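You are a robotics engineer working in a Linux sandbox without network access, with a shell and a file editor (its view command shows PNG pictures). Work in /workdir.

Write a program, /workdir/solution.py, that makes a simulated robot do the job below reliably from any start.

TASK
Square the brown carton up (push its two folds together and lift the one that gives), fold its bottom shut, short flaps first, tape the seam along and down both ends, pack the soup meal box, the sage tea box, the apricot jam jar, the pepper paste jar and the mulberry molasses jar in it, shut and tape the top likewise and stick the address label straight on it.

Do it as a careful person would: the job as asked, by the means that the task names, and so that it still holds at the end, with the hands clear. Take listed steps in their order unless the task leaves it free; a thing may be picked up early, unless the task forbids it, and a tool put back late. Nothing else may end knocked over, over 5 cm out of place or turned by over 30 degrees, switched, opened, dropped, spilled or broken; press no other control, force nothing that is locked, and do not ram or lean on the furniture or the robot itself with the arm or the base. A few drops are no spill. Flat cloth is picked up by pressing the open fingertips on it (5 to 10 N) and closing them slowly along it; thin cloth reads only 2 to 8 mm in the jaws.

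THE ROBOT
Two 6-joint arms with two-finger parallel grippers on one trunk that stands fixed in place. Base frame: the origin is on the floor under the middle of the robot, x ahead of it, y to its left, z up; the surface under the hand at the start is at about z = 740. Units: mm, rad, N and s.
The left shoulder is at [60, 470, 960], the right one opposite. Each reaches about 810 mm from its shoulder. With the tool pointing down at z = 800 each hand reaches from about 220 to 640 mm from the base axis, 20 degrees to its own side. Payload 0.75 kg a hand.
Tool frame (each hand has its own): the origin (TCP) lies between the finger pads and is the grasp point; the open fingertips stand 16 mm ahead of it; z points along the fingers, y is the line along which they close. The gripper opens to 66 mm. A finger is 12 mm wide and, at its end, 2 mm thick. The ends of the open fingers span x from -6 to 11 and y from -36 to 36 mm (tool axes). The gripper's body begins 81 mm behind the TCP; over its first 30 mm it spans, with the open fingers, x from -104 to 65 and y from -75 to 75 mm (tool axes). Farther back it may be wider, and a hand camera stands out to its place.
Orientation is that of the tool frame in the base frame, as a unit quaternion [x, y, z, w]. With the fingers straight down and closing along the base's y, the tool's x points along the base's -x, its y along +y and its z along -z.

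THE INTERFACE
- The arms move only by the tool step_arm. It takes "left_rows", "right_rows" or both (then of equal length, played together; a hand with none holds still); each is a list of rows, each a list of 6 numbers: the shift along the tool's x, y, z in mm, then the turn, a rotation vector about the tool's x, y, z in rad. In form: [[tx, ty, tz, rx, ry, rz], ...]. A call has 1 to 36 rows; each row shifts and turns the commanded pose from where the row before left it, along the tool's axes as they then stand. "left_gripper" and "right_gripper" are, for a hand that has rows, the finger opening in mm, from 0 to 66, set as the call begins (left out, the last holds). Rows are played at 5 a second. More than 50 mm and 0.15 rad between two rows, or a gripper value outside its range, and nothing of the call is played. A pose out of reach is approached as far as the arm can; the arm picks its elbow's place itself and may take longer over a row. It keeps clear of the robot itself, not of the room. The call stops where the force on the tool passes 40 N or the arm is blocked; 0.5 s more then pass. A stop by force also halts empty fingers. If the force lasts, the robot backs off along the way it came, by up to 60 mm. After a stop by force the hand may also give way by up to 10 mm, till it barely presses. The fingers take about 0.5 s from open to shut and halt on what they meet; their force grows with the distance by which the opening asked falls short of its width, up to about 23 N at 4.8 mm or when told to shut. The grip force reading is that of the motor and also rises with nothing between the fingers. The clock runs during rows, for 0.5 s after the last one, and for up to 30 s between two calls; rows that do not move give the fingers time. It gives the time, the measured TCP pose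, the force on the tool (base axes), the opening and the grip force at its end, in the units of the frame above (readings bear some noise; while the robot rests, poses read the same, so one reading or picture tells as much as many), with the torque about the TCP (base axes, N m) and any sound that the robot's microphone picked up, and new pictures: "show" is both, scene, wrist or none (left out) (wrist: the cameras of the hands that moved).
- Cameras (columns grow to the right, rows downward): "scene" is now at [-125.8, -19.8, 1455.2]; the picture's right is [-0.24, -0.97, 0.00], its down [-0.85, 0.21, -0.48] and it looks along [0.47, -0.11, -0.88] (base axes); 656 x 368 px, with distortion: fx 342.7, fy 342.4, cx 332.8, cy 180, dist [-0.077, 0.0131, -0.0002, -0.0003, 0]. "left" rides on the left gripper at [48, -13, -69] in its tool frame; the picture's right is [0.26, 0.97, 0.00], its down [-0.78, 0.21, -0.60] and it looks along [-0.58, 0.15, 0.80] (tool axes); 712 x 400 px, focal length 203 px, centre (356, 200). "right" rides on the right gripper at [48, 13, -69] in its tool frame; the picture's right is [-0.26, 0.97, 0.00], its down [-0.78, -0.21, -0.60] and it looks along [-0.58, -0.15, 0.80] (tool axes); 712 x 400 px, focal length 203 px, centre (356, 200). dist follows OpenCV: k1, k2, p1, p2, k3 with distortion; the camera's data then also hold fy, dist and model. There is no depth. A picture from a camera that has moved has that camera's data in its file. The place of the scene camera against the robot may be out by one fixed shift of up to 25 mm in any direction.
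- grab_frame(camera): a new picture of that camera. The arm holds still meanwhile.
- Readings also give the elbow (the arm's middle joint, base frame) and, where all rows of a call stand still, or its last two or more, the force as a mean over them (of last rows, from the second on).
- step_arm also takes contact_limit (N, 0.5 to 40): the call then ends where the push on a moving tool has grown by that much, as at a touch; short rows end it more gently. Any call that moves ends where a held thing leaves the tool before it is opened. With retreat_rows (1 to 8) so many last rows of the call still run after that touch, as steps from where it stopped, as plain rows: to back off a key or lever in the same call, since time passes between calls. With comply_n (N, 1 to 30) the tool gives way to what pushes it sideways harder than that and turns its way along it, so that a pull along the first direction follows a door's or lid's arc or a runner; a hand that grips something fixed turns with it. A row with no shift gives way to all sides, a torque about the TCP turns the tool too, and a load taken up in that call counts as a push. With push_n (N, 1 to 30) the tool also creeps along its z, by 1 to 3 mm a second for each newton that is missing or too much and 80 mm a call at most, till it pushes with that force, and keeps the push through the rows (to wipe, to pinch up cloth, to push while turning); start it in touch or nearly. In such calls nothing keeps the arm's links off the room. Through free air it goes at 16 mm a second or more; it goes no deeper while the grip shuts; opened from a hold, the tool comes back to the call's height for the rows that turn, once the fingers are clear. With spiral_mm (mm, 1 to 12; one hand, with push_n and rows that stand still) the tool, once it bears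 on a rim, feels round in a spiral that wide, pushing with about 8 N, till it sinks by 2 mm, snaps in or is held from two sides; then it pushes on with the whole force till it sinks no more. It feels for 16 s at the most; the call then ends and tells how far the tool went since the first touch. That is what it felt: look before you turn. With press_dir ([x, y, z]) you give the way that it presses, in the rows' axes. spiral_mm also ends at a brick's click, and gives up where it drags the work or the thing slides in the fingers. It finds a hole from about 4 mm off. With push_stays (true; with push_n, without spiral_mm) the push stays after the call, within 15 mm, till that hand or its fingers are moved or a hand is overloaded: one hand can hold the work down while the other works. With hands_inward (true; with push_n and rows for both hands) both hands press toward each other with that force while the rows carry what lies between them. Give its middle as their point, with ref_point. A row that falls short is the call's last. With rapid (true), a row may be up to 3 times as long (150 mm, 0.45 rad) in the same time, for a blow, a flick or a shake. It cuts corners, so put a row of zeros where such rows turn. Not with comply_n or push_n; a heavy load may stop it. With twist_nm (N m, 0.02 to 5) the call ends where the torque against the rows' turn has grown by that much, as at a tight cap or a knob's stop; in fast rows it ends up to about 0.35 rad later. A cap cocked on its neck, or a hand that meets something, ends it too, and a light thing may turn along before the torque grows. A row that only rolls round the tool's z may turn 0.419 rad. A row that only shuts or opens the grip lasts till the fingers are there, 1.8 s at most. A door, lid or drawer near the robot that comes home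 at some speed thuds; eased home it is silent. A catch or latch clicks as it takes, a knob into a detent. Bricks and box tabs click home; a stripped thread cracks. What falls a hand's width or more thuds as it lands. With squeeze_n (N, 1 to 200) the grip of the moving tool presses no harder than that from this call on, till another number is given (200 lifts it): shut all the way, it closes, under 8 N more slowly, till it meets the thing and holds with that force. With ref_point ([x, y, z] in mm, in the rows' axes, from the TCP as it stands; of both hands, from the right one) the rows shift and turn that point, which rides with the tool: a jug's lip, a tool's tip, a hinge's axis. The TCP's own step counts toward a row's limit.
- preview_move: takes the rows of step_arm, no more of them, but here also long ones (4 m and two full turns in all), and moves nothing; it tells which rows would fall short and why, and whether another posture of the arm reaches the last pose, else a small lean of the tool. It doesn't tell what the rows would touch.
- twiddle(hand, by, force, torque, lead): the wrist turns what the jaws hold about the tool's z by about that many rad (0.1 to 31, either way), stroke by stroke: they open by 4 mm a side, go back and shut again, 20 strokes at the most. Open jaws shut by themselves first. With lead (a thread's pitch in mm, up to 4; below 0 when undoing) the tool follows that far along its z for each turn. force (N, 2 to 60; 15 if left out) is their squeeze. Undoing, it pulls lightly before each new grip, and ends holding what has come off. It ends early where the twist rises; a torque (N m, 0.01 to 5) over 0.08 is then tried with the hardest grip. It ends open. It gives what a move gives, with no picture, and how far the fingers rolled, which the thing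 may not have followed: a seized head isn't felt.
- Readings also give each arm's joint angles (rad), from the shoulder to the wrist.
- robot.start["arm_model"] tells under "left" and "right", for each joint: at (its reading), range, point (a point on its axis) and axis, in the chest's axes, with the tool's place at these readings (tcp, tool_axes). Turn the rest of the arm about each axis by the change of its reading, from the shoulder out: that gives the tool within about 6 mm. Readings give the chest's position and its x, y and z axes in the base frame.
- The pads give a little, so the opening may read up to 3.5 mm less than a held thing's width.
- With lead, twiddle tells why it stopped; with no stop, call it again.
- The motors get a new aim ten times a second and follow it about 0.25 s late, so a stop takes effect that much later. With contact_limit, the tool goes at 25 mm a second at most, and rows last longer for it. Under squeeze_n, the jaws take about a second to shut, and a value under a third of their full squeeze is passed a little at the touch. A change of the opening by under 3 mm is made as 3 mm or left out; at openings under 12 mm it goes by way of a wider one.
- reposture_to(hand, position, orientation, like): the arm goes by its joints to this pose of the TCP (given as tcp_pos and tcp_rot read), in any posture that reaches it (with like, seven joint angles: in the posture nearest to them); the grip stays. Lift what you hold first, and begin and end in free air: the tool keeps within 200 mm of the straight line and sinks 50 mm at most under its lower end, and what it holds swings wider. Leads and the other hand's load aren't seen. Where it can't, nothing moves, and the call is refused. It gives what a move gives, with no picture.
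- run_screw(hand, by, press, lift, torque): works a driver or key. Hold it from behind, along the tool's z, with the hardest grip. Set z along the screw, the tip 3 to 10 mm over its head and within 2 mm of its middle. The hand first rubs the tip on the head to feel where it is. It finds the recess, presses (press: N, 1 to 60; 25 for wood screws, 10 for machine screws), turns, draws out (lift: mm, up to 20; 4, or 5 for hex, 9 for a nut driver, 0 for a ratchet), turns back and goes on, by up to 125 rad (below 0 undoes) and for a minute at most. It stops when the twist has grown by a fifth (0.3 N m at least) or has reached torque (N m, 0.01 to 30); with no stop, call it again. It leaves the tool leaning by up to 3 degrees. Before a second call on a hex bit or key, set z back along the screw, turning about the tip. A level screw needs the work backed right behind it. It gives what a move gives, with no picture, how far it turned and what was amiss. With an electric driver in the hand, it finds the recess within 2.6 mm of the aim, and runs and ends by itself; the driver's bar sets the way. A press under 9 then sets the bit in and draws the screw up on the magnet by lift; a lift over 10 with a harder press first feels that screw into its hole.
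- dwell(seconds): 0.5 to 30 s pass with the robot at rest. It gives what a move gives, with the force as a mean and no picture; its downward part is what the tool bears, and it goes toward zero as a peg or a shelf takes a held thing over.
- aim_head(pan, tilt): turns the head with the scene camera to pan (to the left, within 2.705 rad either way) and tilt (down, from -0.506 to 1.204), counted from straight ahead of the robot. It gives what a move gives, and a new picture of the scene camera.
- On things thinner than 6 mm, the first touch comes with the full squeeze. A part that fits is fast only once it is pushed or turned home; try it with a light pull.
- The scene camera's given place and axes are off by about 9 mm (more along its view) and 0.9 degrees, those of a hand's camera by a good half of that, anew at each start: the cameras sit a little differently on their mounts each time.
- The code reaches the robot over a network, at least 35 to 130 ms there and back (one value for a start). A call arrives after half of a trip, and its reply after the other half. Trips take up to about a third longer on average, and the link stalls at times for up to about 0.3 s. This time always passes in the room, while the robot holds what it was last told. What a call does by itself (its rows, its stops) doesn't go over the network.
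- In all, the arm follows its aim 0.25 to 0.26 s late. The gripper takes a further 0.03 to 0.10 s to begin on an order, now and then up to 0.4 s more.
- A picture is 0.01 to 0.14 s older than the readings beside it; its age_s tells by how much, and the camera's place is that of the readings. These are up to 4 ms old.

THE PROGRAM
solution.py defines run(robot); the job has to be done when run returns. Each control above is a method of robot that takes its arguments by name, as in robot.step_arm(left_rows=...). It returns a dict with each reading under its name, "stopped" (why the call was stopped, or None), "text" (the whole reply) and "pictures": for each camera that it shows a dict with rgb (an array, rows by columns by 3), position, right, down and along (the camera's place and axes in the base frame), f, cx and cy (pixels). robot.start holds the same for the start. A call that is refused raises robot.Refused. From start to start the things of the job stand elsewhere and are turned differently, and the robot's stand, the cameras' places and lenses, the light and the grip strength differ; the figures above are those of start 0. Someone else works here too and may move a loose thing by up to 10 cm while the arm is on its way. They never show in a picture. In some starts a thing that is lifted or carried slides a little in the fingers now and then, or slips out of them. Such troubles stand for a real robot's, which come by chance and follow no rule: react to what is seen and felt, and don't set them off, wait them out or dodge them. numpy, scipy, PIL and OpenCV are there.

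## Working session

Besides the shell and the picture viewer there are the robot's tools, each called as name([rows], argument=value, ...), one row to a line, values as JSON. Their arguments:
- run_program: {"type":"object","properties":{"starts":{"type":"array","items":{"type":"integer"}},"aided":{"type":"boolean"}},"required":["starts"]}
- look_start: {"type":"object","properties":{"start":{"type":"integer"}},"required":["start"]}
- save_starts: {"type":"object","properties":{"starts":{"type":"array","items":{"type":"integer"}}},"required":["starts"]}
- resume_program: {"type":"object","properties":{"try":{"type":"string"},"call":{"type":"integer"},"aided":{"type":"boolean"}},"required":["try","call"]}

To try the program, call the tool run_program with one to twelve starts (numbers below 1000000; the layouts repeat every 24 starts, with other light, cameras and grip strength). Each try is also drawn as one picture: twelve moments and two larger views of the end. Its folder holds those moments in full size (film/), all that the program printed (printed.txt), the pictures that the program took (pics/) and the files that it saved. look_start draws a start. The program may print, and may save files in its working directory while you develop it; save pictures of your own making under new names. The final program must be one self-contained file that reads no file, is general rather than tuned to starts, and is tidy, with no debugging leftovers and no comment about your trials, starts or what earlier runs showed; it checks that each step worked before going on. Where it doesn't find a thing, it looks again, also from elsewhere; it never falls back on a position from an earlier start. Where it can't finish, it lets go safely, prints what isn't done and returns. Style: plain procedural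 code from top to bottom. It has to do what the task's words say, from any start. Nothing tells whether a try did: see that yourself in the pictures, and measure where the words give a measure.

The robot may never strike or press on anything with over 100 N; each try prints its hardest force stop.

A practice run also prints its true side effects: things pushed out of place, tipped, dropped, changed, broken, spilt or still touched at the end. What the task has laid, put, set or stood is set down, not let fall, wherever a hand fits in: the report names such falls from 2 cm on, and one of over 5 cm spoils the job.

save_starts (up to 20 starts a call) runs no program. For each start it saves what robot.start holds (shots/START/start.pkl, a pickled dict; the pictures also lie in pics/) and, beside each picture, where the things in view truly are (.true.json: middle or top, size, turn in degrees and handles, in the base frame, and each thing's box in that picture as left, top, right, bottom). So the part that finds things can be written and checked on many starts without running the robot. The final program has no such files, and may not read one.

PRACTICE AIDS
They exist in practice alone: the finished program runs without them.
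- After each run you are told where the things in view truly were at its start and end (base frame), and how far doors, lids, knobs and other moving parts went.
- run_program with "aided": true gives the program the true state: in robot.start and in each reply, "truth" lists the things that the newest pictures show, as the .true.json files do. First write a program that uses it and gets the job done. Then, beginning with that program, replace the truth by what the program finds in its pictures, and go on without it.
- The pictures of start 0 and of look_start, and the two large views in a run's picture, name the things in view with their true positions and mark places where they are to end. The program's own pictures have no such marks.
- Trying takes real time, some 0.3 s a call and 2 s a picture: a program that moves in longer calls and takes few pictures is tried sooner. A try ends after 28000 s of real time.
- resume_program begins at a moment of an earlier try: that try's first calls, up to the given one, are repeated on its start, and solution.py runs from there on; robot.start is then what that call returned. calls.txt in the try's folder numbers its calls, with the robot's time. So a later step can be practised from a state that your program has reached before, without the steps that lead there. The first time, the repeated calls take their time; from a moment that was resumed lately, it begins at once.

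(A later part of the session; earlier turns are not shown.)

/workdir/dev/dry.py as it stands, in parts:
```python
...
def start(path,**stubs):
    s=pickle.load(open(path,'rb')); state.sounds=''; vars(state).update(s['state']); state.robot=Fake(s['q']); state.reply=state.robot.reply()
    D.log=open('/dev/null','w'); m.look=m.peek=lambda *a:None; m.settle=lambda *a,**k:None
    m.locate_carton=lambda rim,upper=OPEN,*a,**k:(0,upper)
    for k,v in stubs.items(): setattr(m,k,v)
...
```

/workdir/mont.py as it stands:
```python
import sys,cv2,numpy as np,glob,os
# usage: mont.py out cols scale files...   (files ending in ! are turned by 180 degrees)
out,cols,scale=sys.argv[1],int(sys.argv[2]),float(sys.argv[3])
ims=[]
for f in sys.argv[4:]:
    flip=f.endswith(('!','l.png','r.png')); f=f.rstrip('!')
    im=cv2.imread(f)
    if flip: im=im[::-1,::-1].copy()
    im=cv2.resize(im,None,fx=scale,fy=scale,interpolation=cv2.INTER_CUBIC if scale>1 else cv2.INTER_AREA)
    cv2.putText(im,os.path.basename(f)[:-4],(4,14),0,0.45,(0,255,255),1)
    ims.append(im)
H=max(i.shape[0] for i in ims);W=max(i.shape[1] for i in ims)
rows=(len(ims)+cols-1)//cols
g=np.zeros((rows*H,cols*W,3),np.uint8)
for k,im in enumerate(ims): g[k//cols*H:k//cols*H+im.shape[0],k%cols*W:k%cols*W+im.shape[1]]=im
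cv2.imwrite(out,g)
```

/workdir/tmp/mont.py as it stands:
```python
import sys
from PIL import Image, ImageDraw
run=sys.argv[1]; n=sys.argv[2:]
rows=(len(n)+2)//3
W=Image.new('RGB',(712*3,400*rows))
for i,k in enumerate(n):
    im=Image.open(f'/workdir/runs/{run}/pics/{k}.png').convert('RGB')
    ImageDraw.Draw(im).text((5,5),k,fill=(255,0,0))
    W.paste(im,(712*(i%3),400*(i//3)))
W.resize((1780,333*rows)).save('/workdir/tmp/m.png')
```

View /workdir/tmp/e1.png

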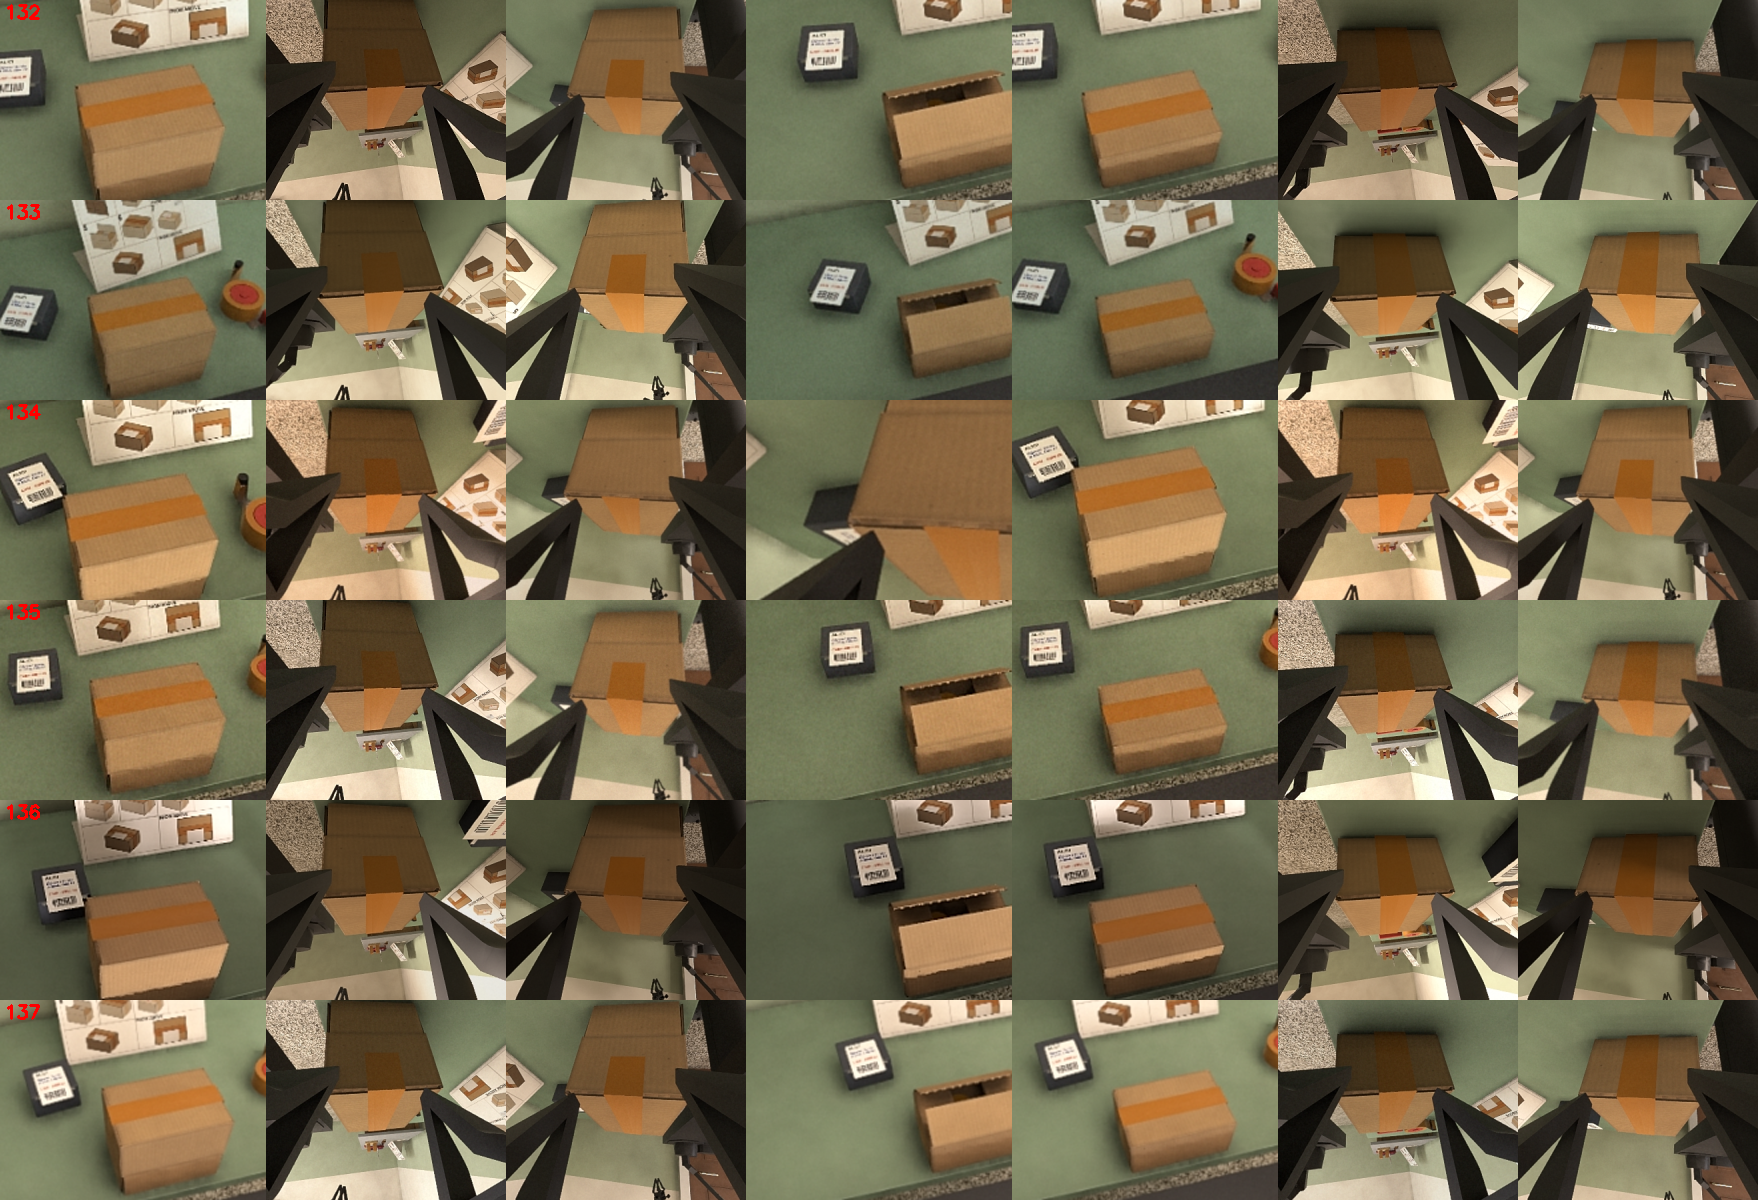

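View /workdir/tmp/e2.png

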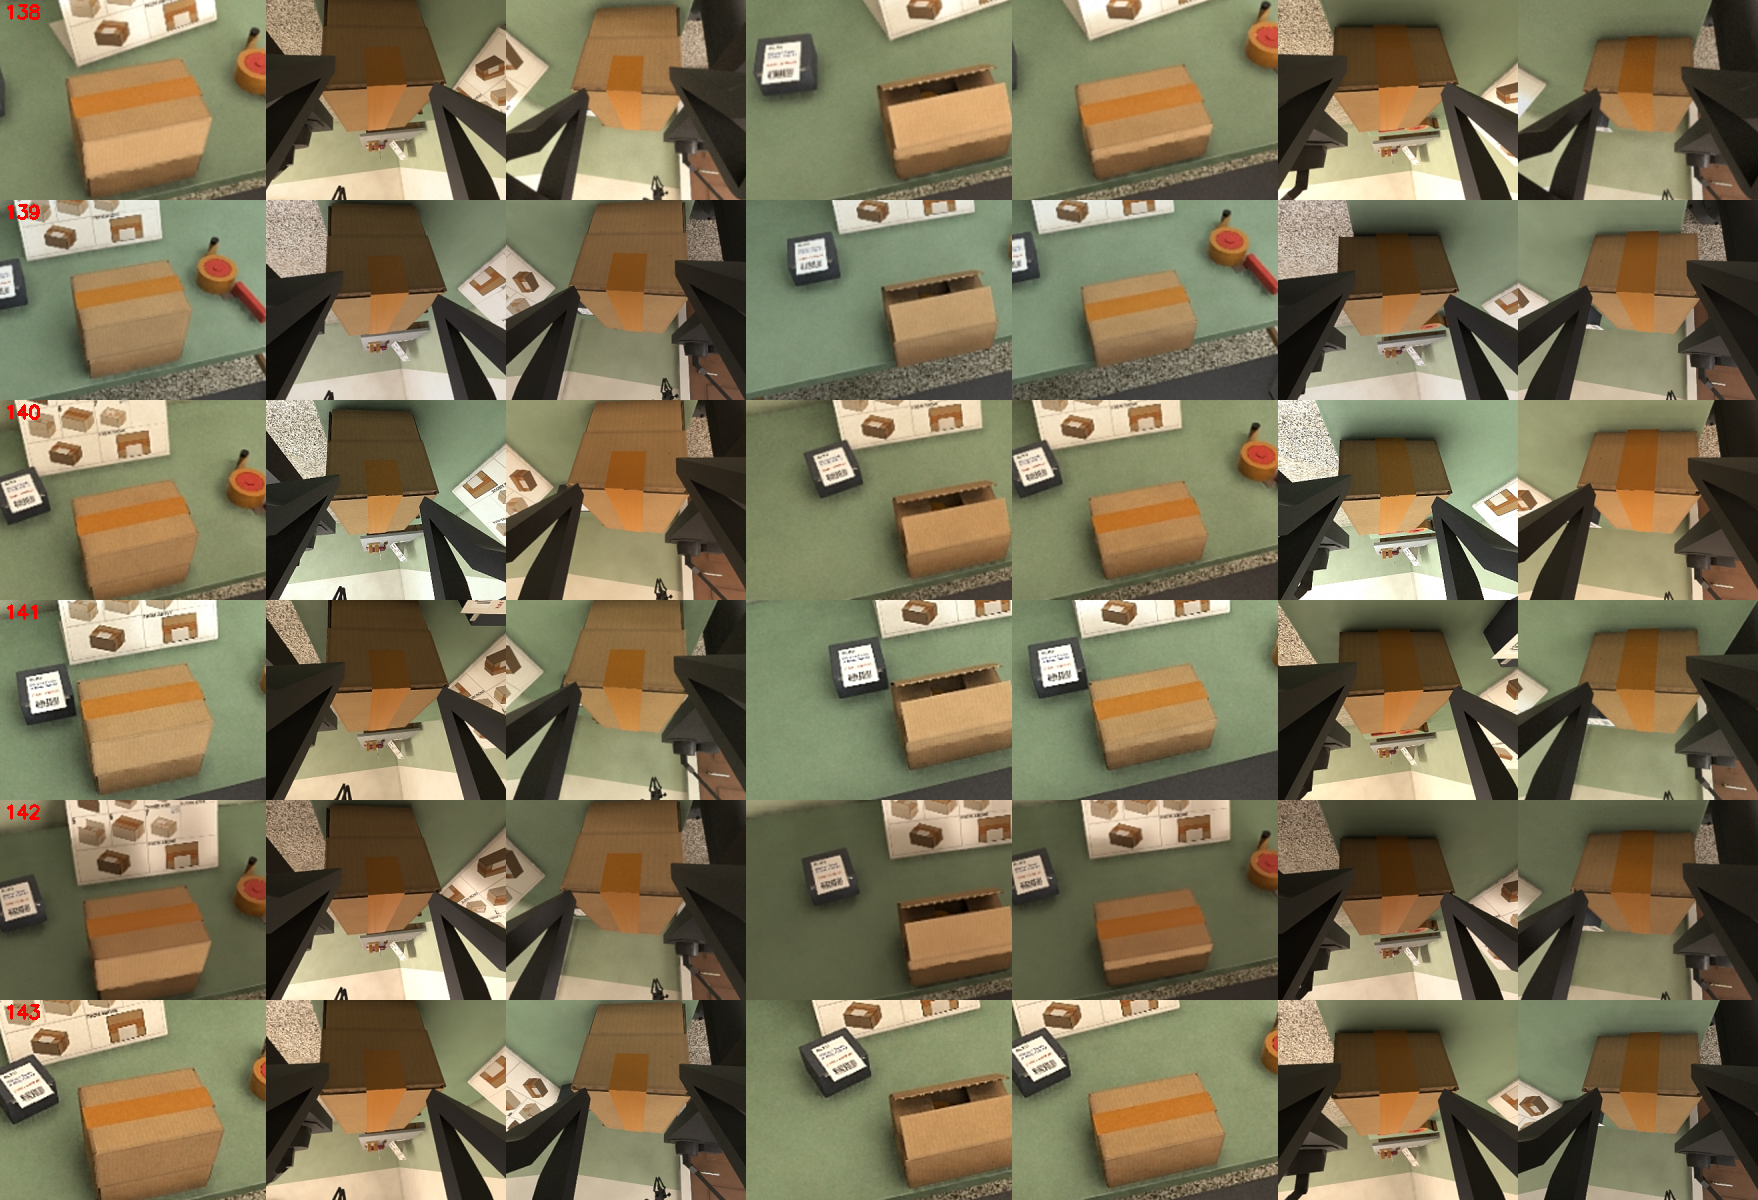

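View /workdir/tmp/e3.png

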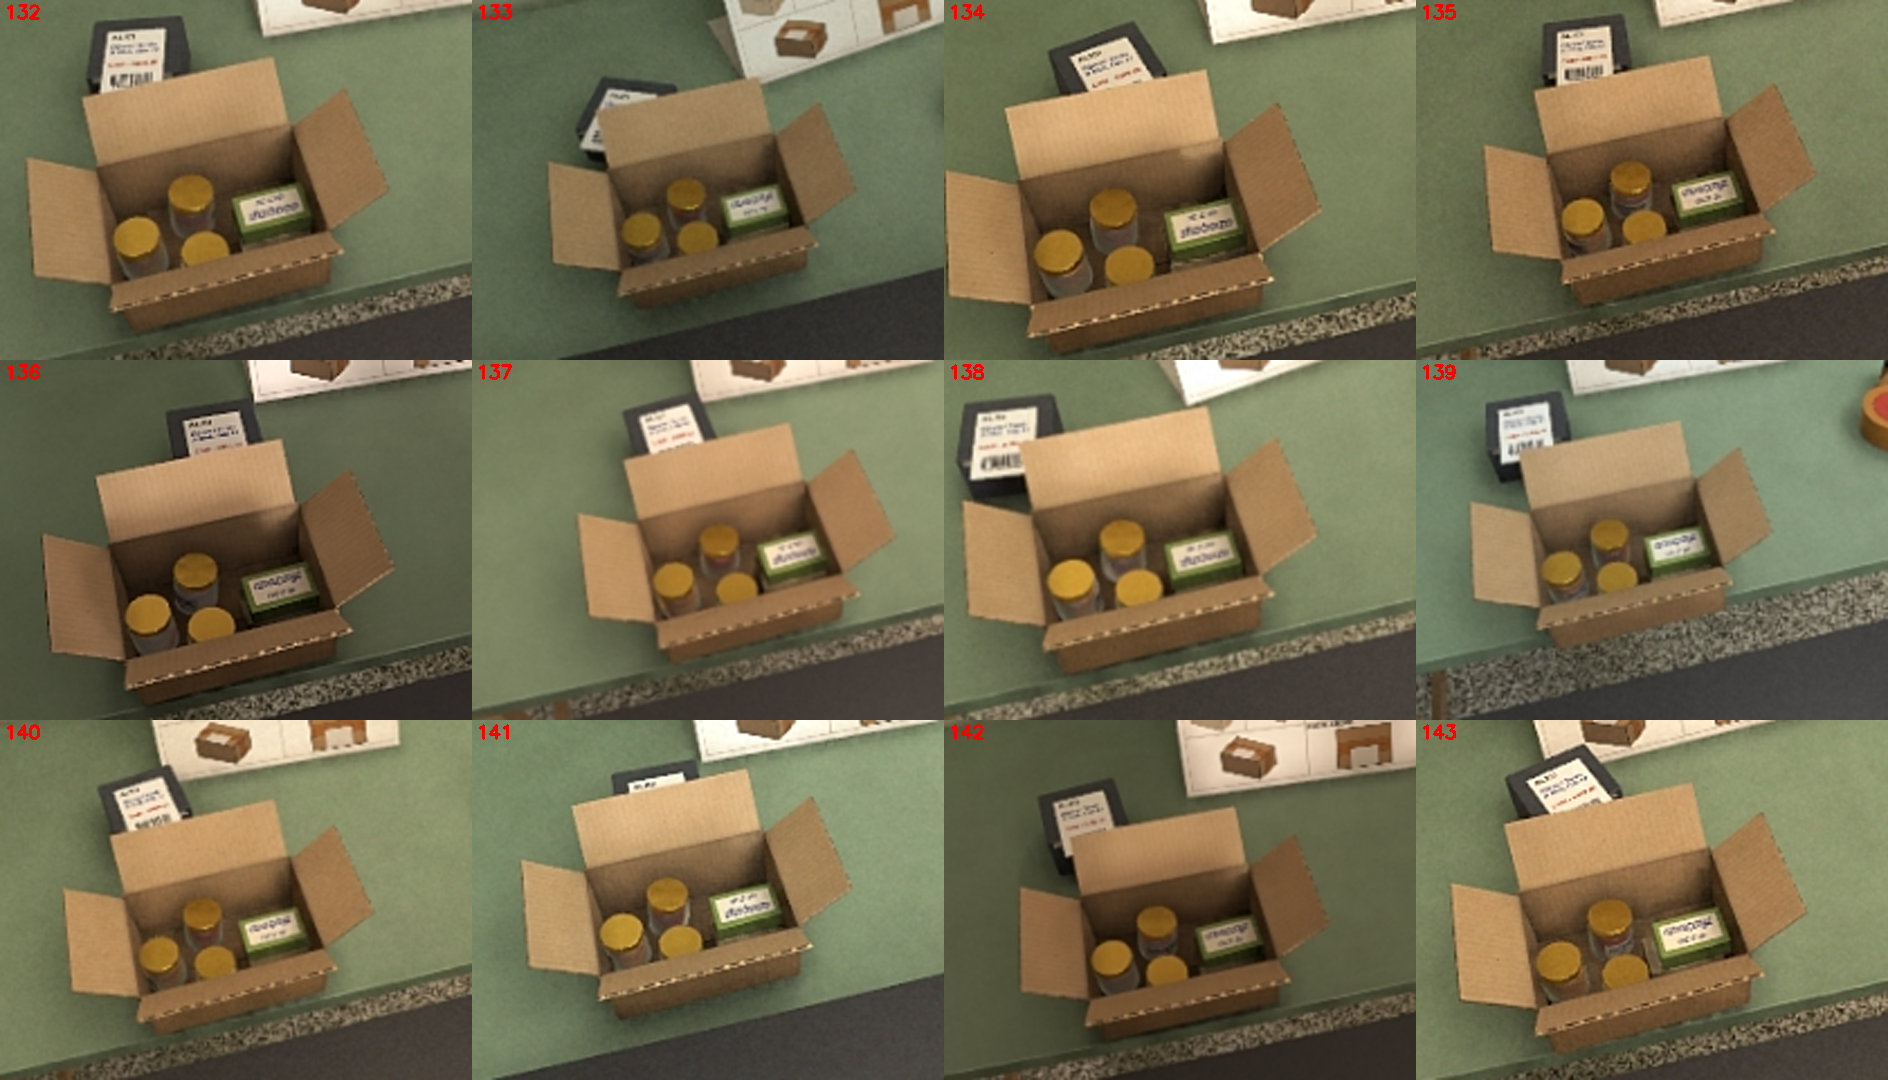

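```bash
cd /workdir; python3 - <<'E'
import cv2,numpy as np,glob,os,re
def seq(s):
    fs=sorted(glob.glob(f'/workdir/runs/204_start{s}/pics/*.png'),key=lambda f:int(os.path.basename(f).split('_')[0]))
    return fs,''.join(f.split('_')[-1][0] for f in fs)
for s in range(132,144): print(s,seq(s)[1])
def tile(f,tag,crop=None):
    im=cv2.imread(f)
    if crop: im=im[crop[1]:crop[3],crop[0]:crop[2]]
    im=cv2.resize(im,(450,254),interpolation=cv2.INTER_CUBIC if crop else cv2.INTER_AREA); cv2.putText(im,tag+' '+os.path.basename(f)[:-4],(4,18),0,0.55,(0,0,255),2); return im
def sheet(ims,name):
    ims=ims+[ims[0]*0]*(-len(ims)%4); cv2.imwrite(name,np.vstack([np.hstack(ims[i:i+4]) for i in range(0,len(ims),4)]))
ims=[]
for s in range(132,144):
    fs,k=seq(s); ims.append(tile(fs[-1],str(s),(200,90,480,248)))
fs,k=seq(134); t=[m.start()+2 for m in re.finditer('sslrs',k) if 'r' in k[m.start()-3:m.start()]][2]
ims+=[tile(fs[t-1],'134',(200,90,480,248)),tile(fs[t],'134'),tile(fs[t+1],'134')]
sheet(ims,'tmp/e4.png')
ims=[]
for s in (134,138):
    fs,k=seq(s)
    for m in re.finditer('srrrrll',k): ims.append(tile(fs[m.start()],str(s)))
fs,k=seq(140)
for m in list(re.finditer('sslsrr',k))[:1]: ims+=[tile(fs[m.start()+1],'140'),tile(fs[m.start()+2],'140')]
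for m in list(re.finditer('rrrsssrr',k))[:1]: ims+=[tile(fs[m.start()+i],'140') for i in (0,1,2,3)]
sheet(ims,'tmp/e5.png')
E
cat runs/204_start132/printed.txt; grep -i -n "stop" runs/204_start132/calls.txt | head
```

```text
132 slrsslllllllrrrrrrrslslslslsrslssssssssrrssrrrrsslrssssslssslssslssslssslssssssssrrssrrrrsslrssslrss
133 slrsslllllllrrrrrrrslslslllslsssssssrrssrrrrsslrssssslssslssslssslssslssssssssrrssrrrrsslrssslrss
134 slrsslllllllrrrrrrrslsslsllllslslsrslssssssssrrssrrssrrrrllrssrrrrllrssrrrrllrssrrrrllrssrrrrllsslrsrrssrrrrsslrssssslssslssslslssslssslssssssssrrssrrrrsslrssssslsrrss
135 slrsslllllllrrrrrrrslslslsllllsssssssrrssrrrrsslrssssslssslssslssslssslssssssssrrssrrrrsslrssslrrss
136 slrsslllllllrrrrrrrslslslslsrslsssssssssrrssrrrrsslrssssslssslssslssslssslssssssssrrssrrrrsslrssssslsrss
137 slrsslllllllrrrrrrrslslslslsrslsssssssrrssrrrrsslrssssslssslssslssslssslssssssssrrssrrrrsslrssslrss
138 slrsslllllllrrrrrrrslslslllslssssssssrssrrrrllsssrrssrrrrsslrssssslssslssslslssslssslssssssssrrssrrrrsslrssslrrss
139 slrsslllllllrrrrrrrslllslslsssssssrrssrrrrsslrssssslssslssslssslssslssssssssrrssrrrrsslrssslrss
140 slrsslllllllrrrrrrrslslslssssssssrrssrrrrrrsssrrssrrrrrrsslsrrssrrrrsslrssssslssslssslssslssslssssssssrrssrrrrsslrssslrrss
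141 slrsslllllllrrrrrrrslslslslslssssssssrrssrrrrsslrssssslssslssslssslssslssssssssrrssrrrrsslrssslrss
142 slrsslllllllrrrrrrrslslslslsssssssrrssrrrrsslrssssslssslssslssslssslssssssssrrssrrrrsslrssslrss
143 slrsslllllllrrrrrrrslslslslssssssssrrssrrrrsslrssssslssslssslssslssslssssssssrrssrrrrsslrssslsrrss
The carton is taped at both ends, packed and labelled.
```

View /workdir/tmp/e4.png

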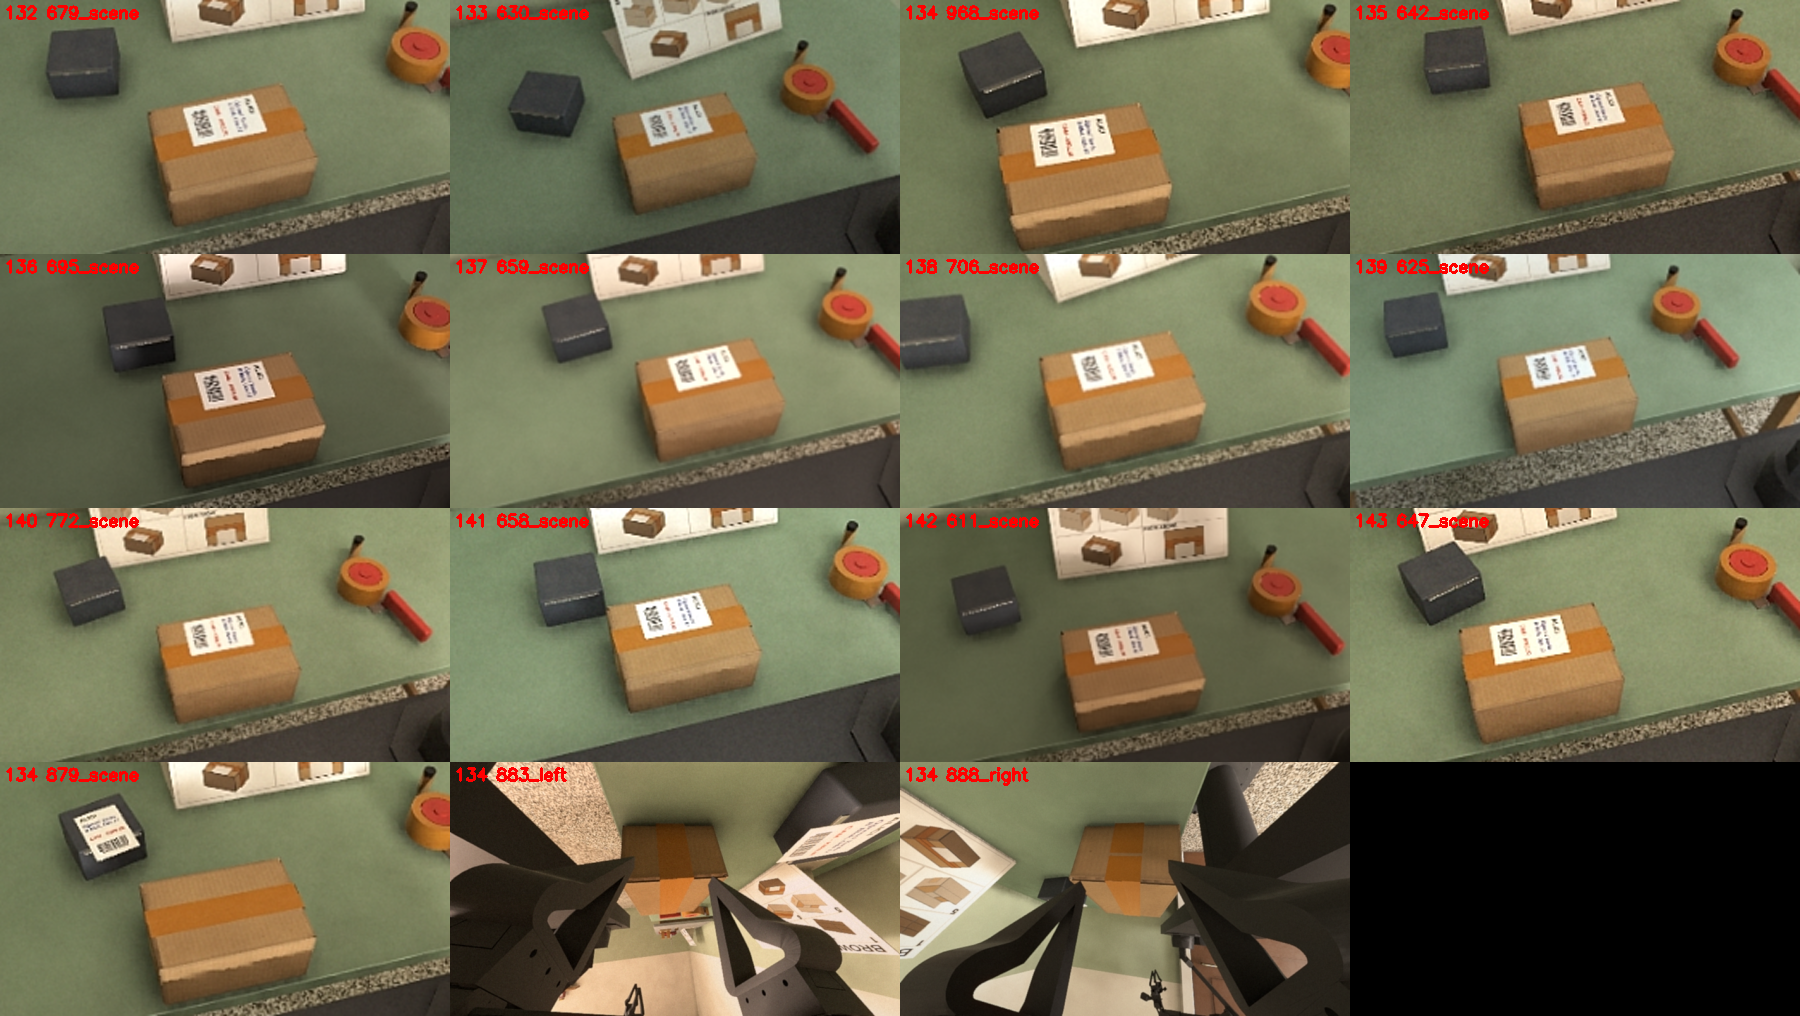

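View /workdir/tmp/e5.png

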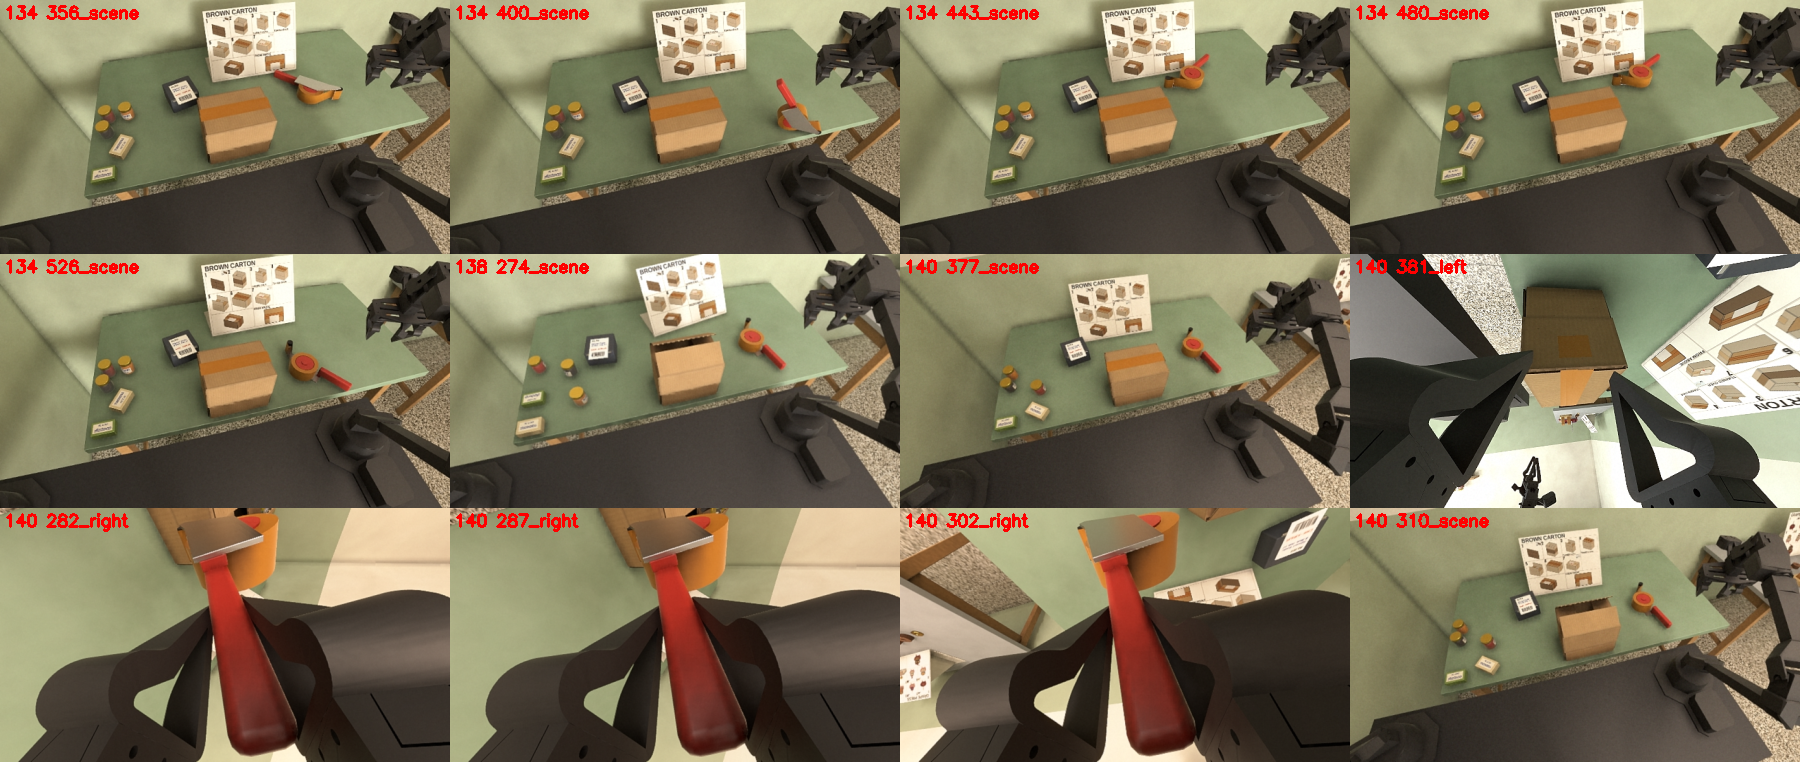

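```bash
cd /workdir; ls runs/204_start138/pics | grep -E "^2[4-8][0-9]_.*png" | tr '\n' ' '; echo; sed -n '212,236p' runs/204_start138/calls.txt | tr '\n' ';'; echo; python3 tmp/mont.py 204_start138 $(ls runs/204_start138/pics | grep -E "^2[4-7][0-9]_.*png" | tail -6 | sed 's/.png//'); cmp solution.py runs/204_start143/solution.py && echo same-as-run; grep -n -i -E "open\(|pickle|truth|harness|debug|trial|start [0-9]|TODO|imwrite|print\(" solution.py | cut -c1-150; grep -n "^import\|^from" solution.py; grep -n "#" solution.py | grep -v -- "-----" | cut -c1-170
```

```text
257_scene.png 258_scene.png 262_right.png 273_scene.png 274_scene.png 277_right.png 280_right.png 283_right.png 286_right.png 
212 369.5 s reposture_to;213 371.4 s reposture_to;214 372.8 s step_arm;215 374.9 s step_arm;216 378.2 s step_arm;217 408.8 s dwell;218 411.2 s step_arm;219 412.2 s step_arm;220 414.9 s reposture_to;221 417.0 s reposture_to;222 417.0 s grab_frame;223 417.4 s grab_frame;224 419.3 s reposture_to;225 421.1 s step_arm;226 422.2 s dwell;227 422.2 s grab_frame;228 424.2 s step_arm;229 426.4 s step_arm;230 431.8 s step_arm;231 434.8 s step_arm;232 436.1 s step_arm;233 436.9 s reposture_to;234 438.3 s step_arm;235 439.9 s step_arm;236 441.4 s reposture_to;
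same-as-run
190:    def places(trial):
191:        position, axes = forward(hand, trial)
618:        def misses(trial):
620:                                   for (view, faces, _), edge in zip(model(trial), edges)])
2247:            print(f'Stopped: {trouble}. Not done:', ', '.join(dict.fromkeys(aim for aim, *_ in JOB[done:])) + '.')
2249:    print('The carton is taped at both ends, packed and labelled.')
7:import contextlib
8:import itertools
9:import re
10:from types import SimpleNamespace
12:import cv2
13:import numpy as np
14:from scipy import ndimage
15:from scipy.spatial.transform import Rotation
23:STIFFNESS = np.array([85, 230, 190, 45, 120, 20.0])  # N m per rad
24:# How far the joints sag for each metre of the wrist's and the tool's lever, and how far they trail unloaded (rad).
29:NO_LOAD = 0, (0, 0, 0)  # a weight, and where it hangs in the tool
305:            # A flap has slipped from between empty fingers: go on with the rest of the way.
403:EDGE_LOSS = 0.5  # pixels by which a thing's colour ends inside its shaded edge
633:# The flat carton about the middle of its lower long wall; its folds lie at y = 110 and y = -260.
638:# The red parts of the lying tape gun about the middle of its handle.
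697:    places, rgb = plan(view, TABLE - 25, (300, -100), (150, 350))  # the head sees the top's front face too
848:BOTTOM_RIM, TOP_RIM = TABLE + 177, TABLE + 101  # the long flaps' hinges when that end is up
849:OPEN, SHUT = vec(0, 0, 0, 0), vec(90, 90, 90, 90)  # angles of the near, left, far and right flap
909:PACKING_ROOM = block((350, -22), 0, (140, 175), TABLE + 150)  # what the open carton takes up while it is packed
1284:        if span > 360:  # the carton has tilted as a whole
1534:    else:  # the left hand has lost its hold on the carton
1548:# The gun's frame lies in the middle of its handle: x points to its head, z along the roller's axle.
1556:SEAT = vec(-3, 3, 17)  # how the gun should sit in the tool: x and z of the handle's middle, and its pitch
1730:    # Each view votes on each cell of the room: for the handle, for the roll, or for empty space.
1820:        # Each miss in a row leads to another way of taking hold.
1973:# Where each of the goods goes down into the carton, where it is set down, and the yaw of the hand.
2058:# The label as it hangs from the fingers, about the middle of its held end.
2090:        if askew < -35 and state.carton[1] > -230:  # the carton is in the hand's way
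2162:    for width, end in itertools.product((16, 42), (1, -1)):  # any wider, and a fingertip would be on the seam
2228:# What a step is there for, the step, and its arguments.
2245:        except Exception as trouble:  # whatever it is, the hands must let go safely
```

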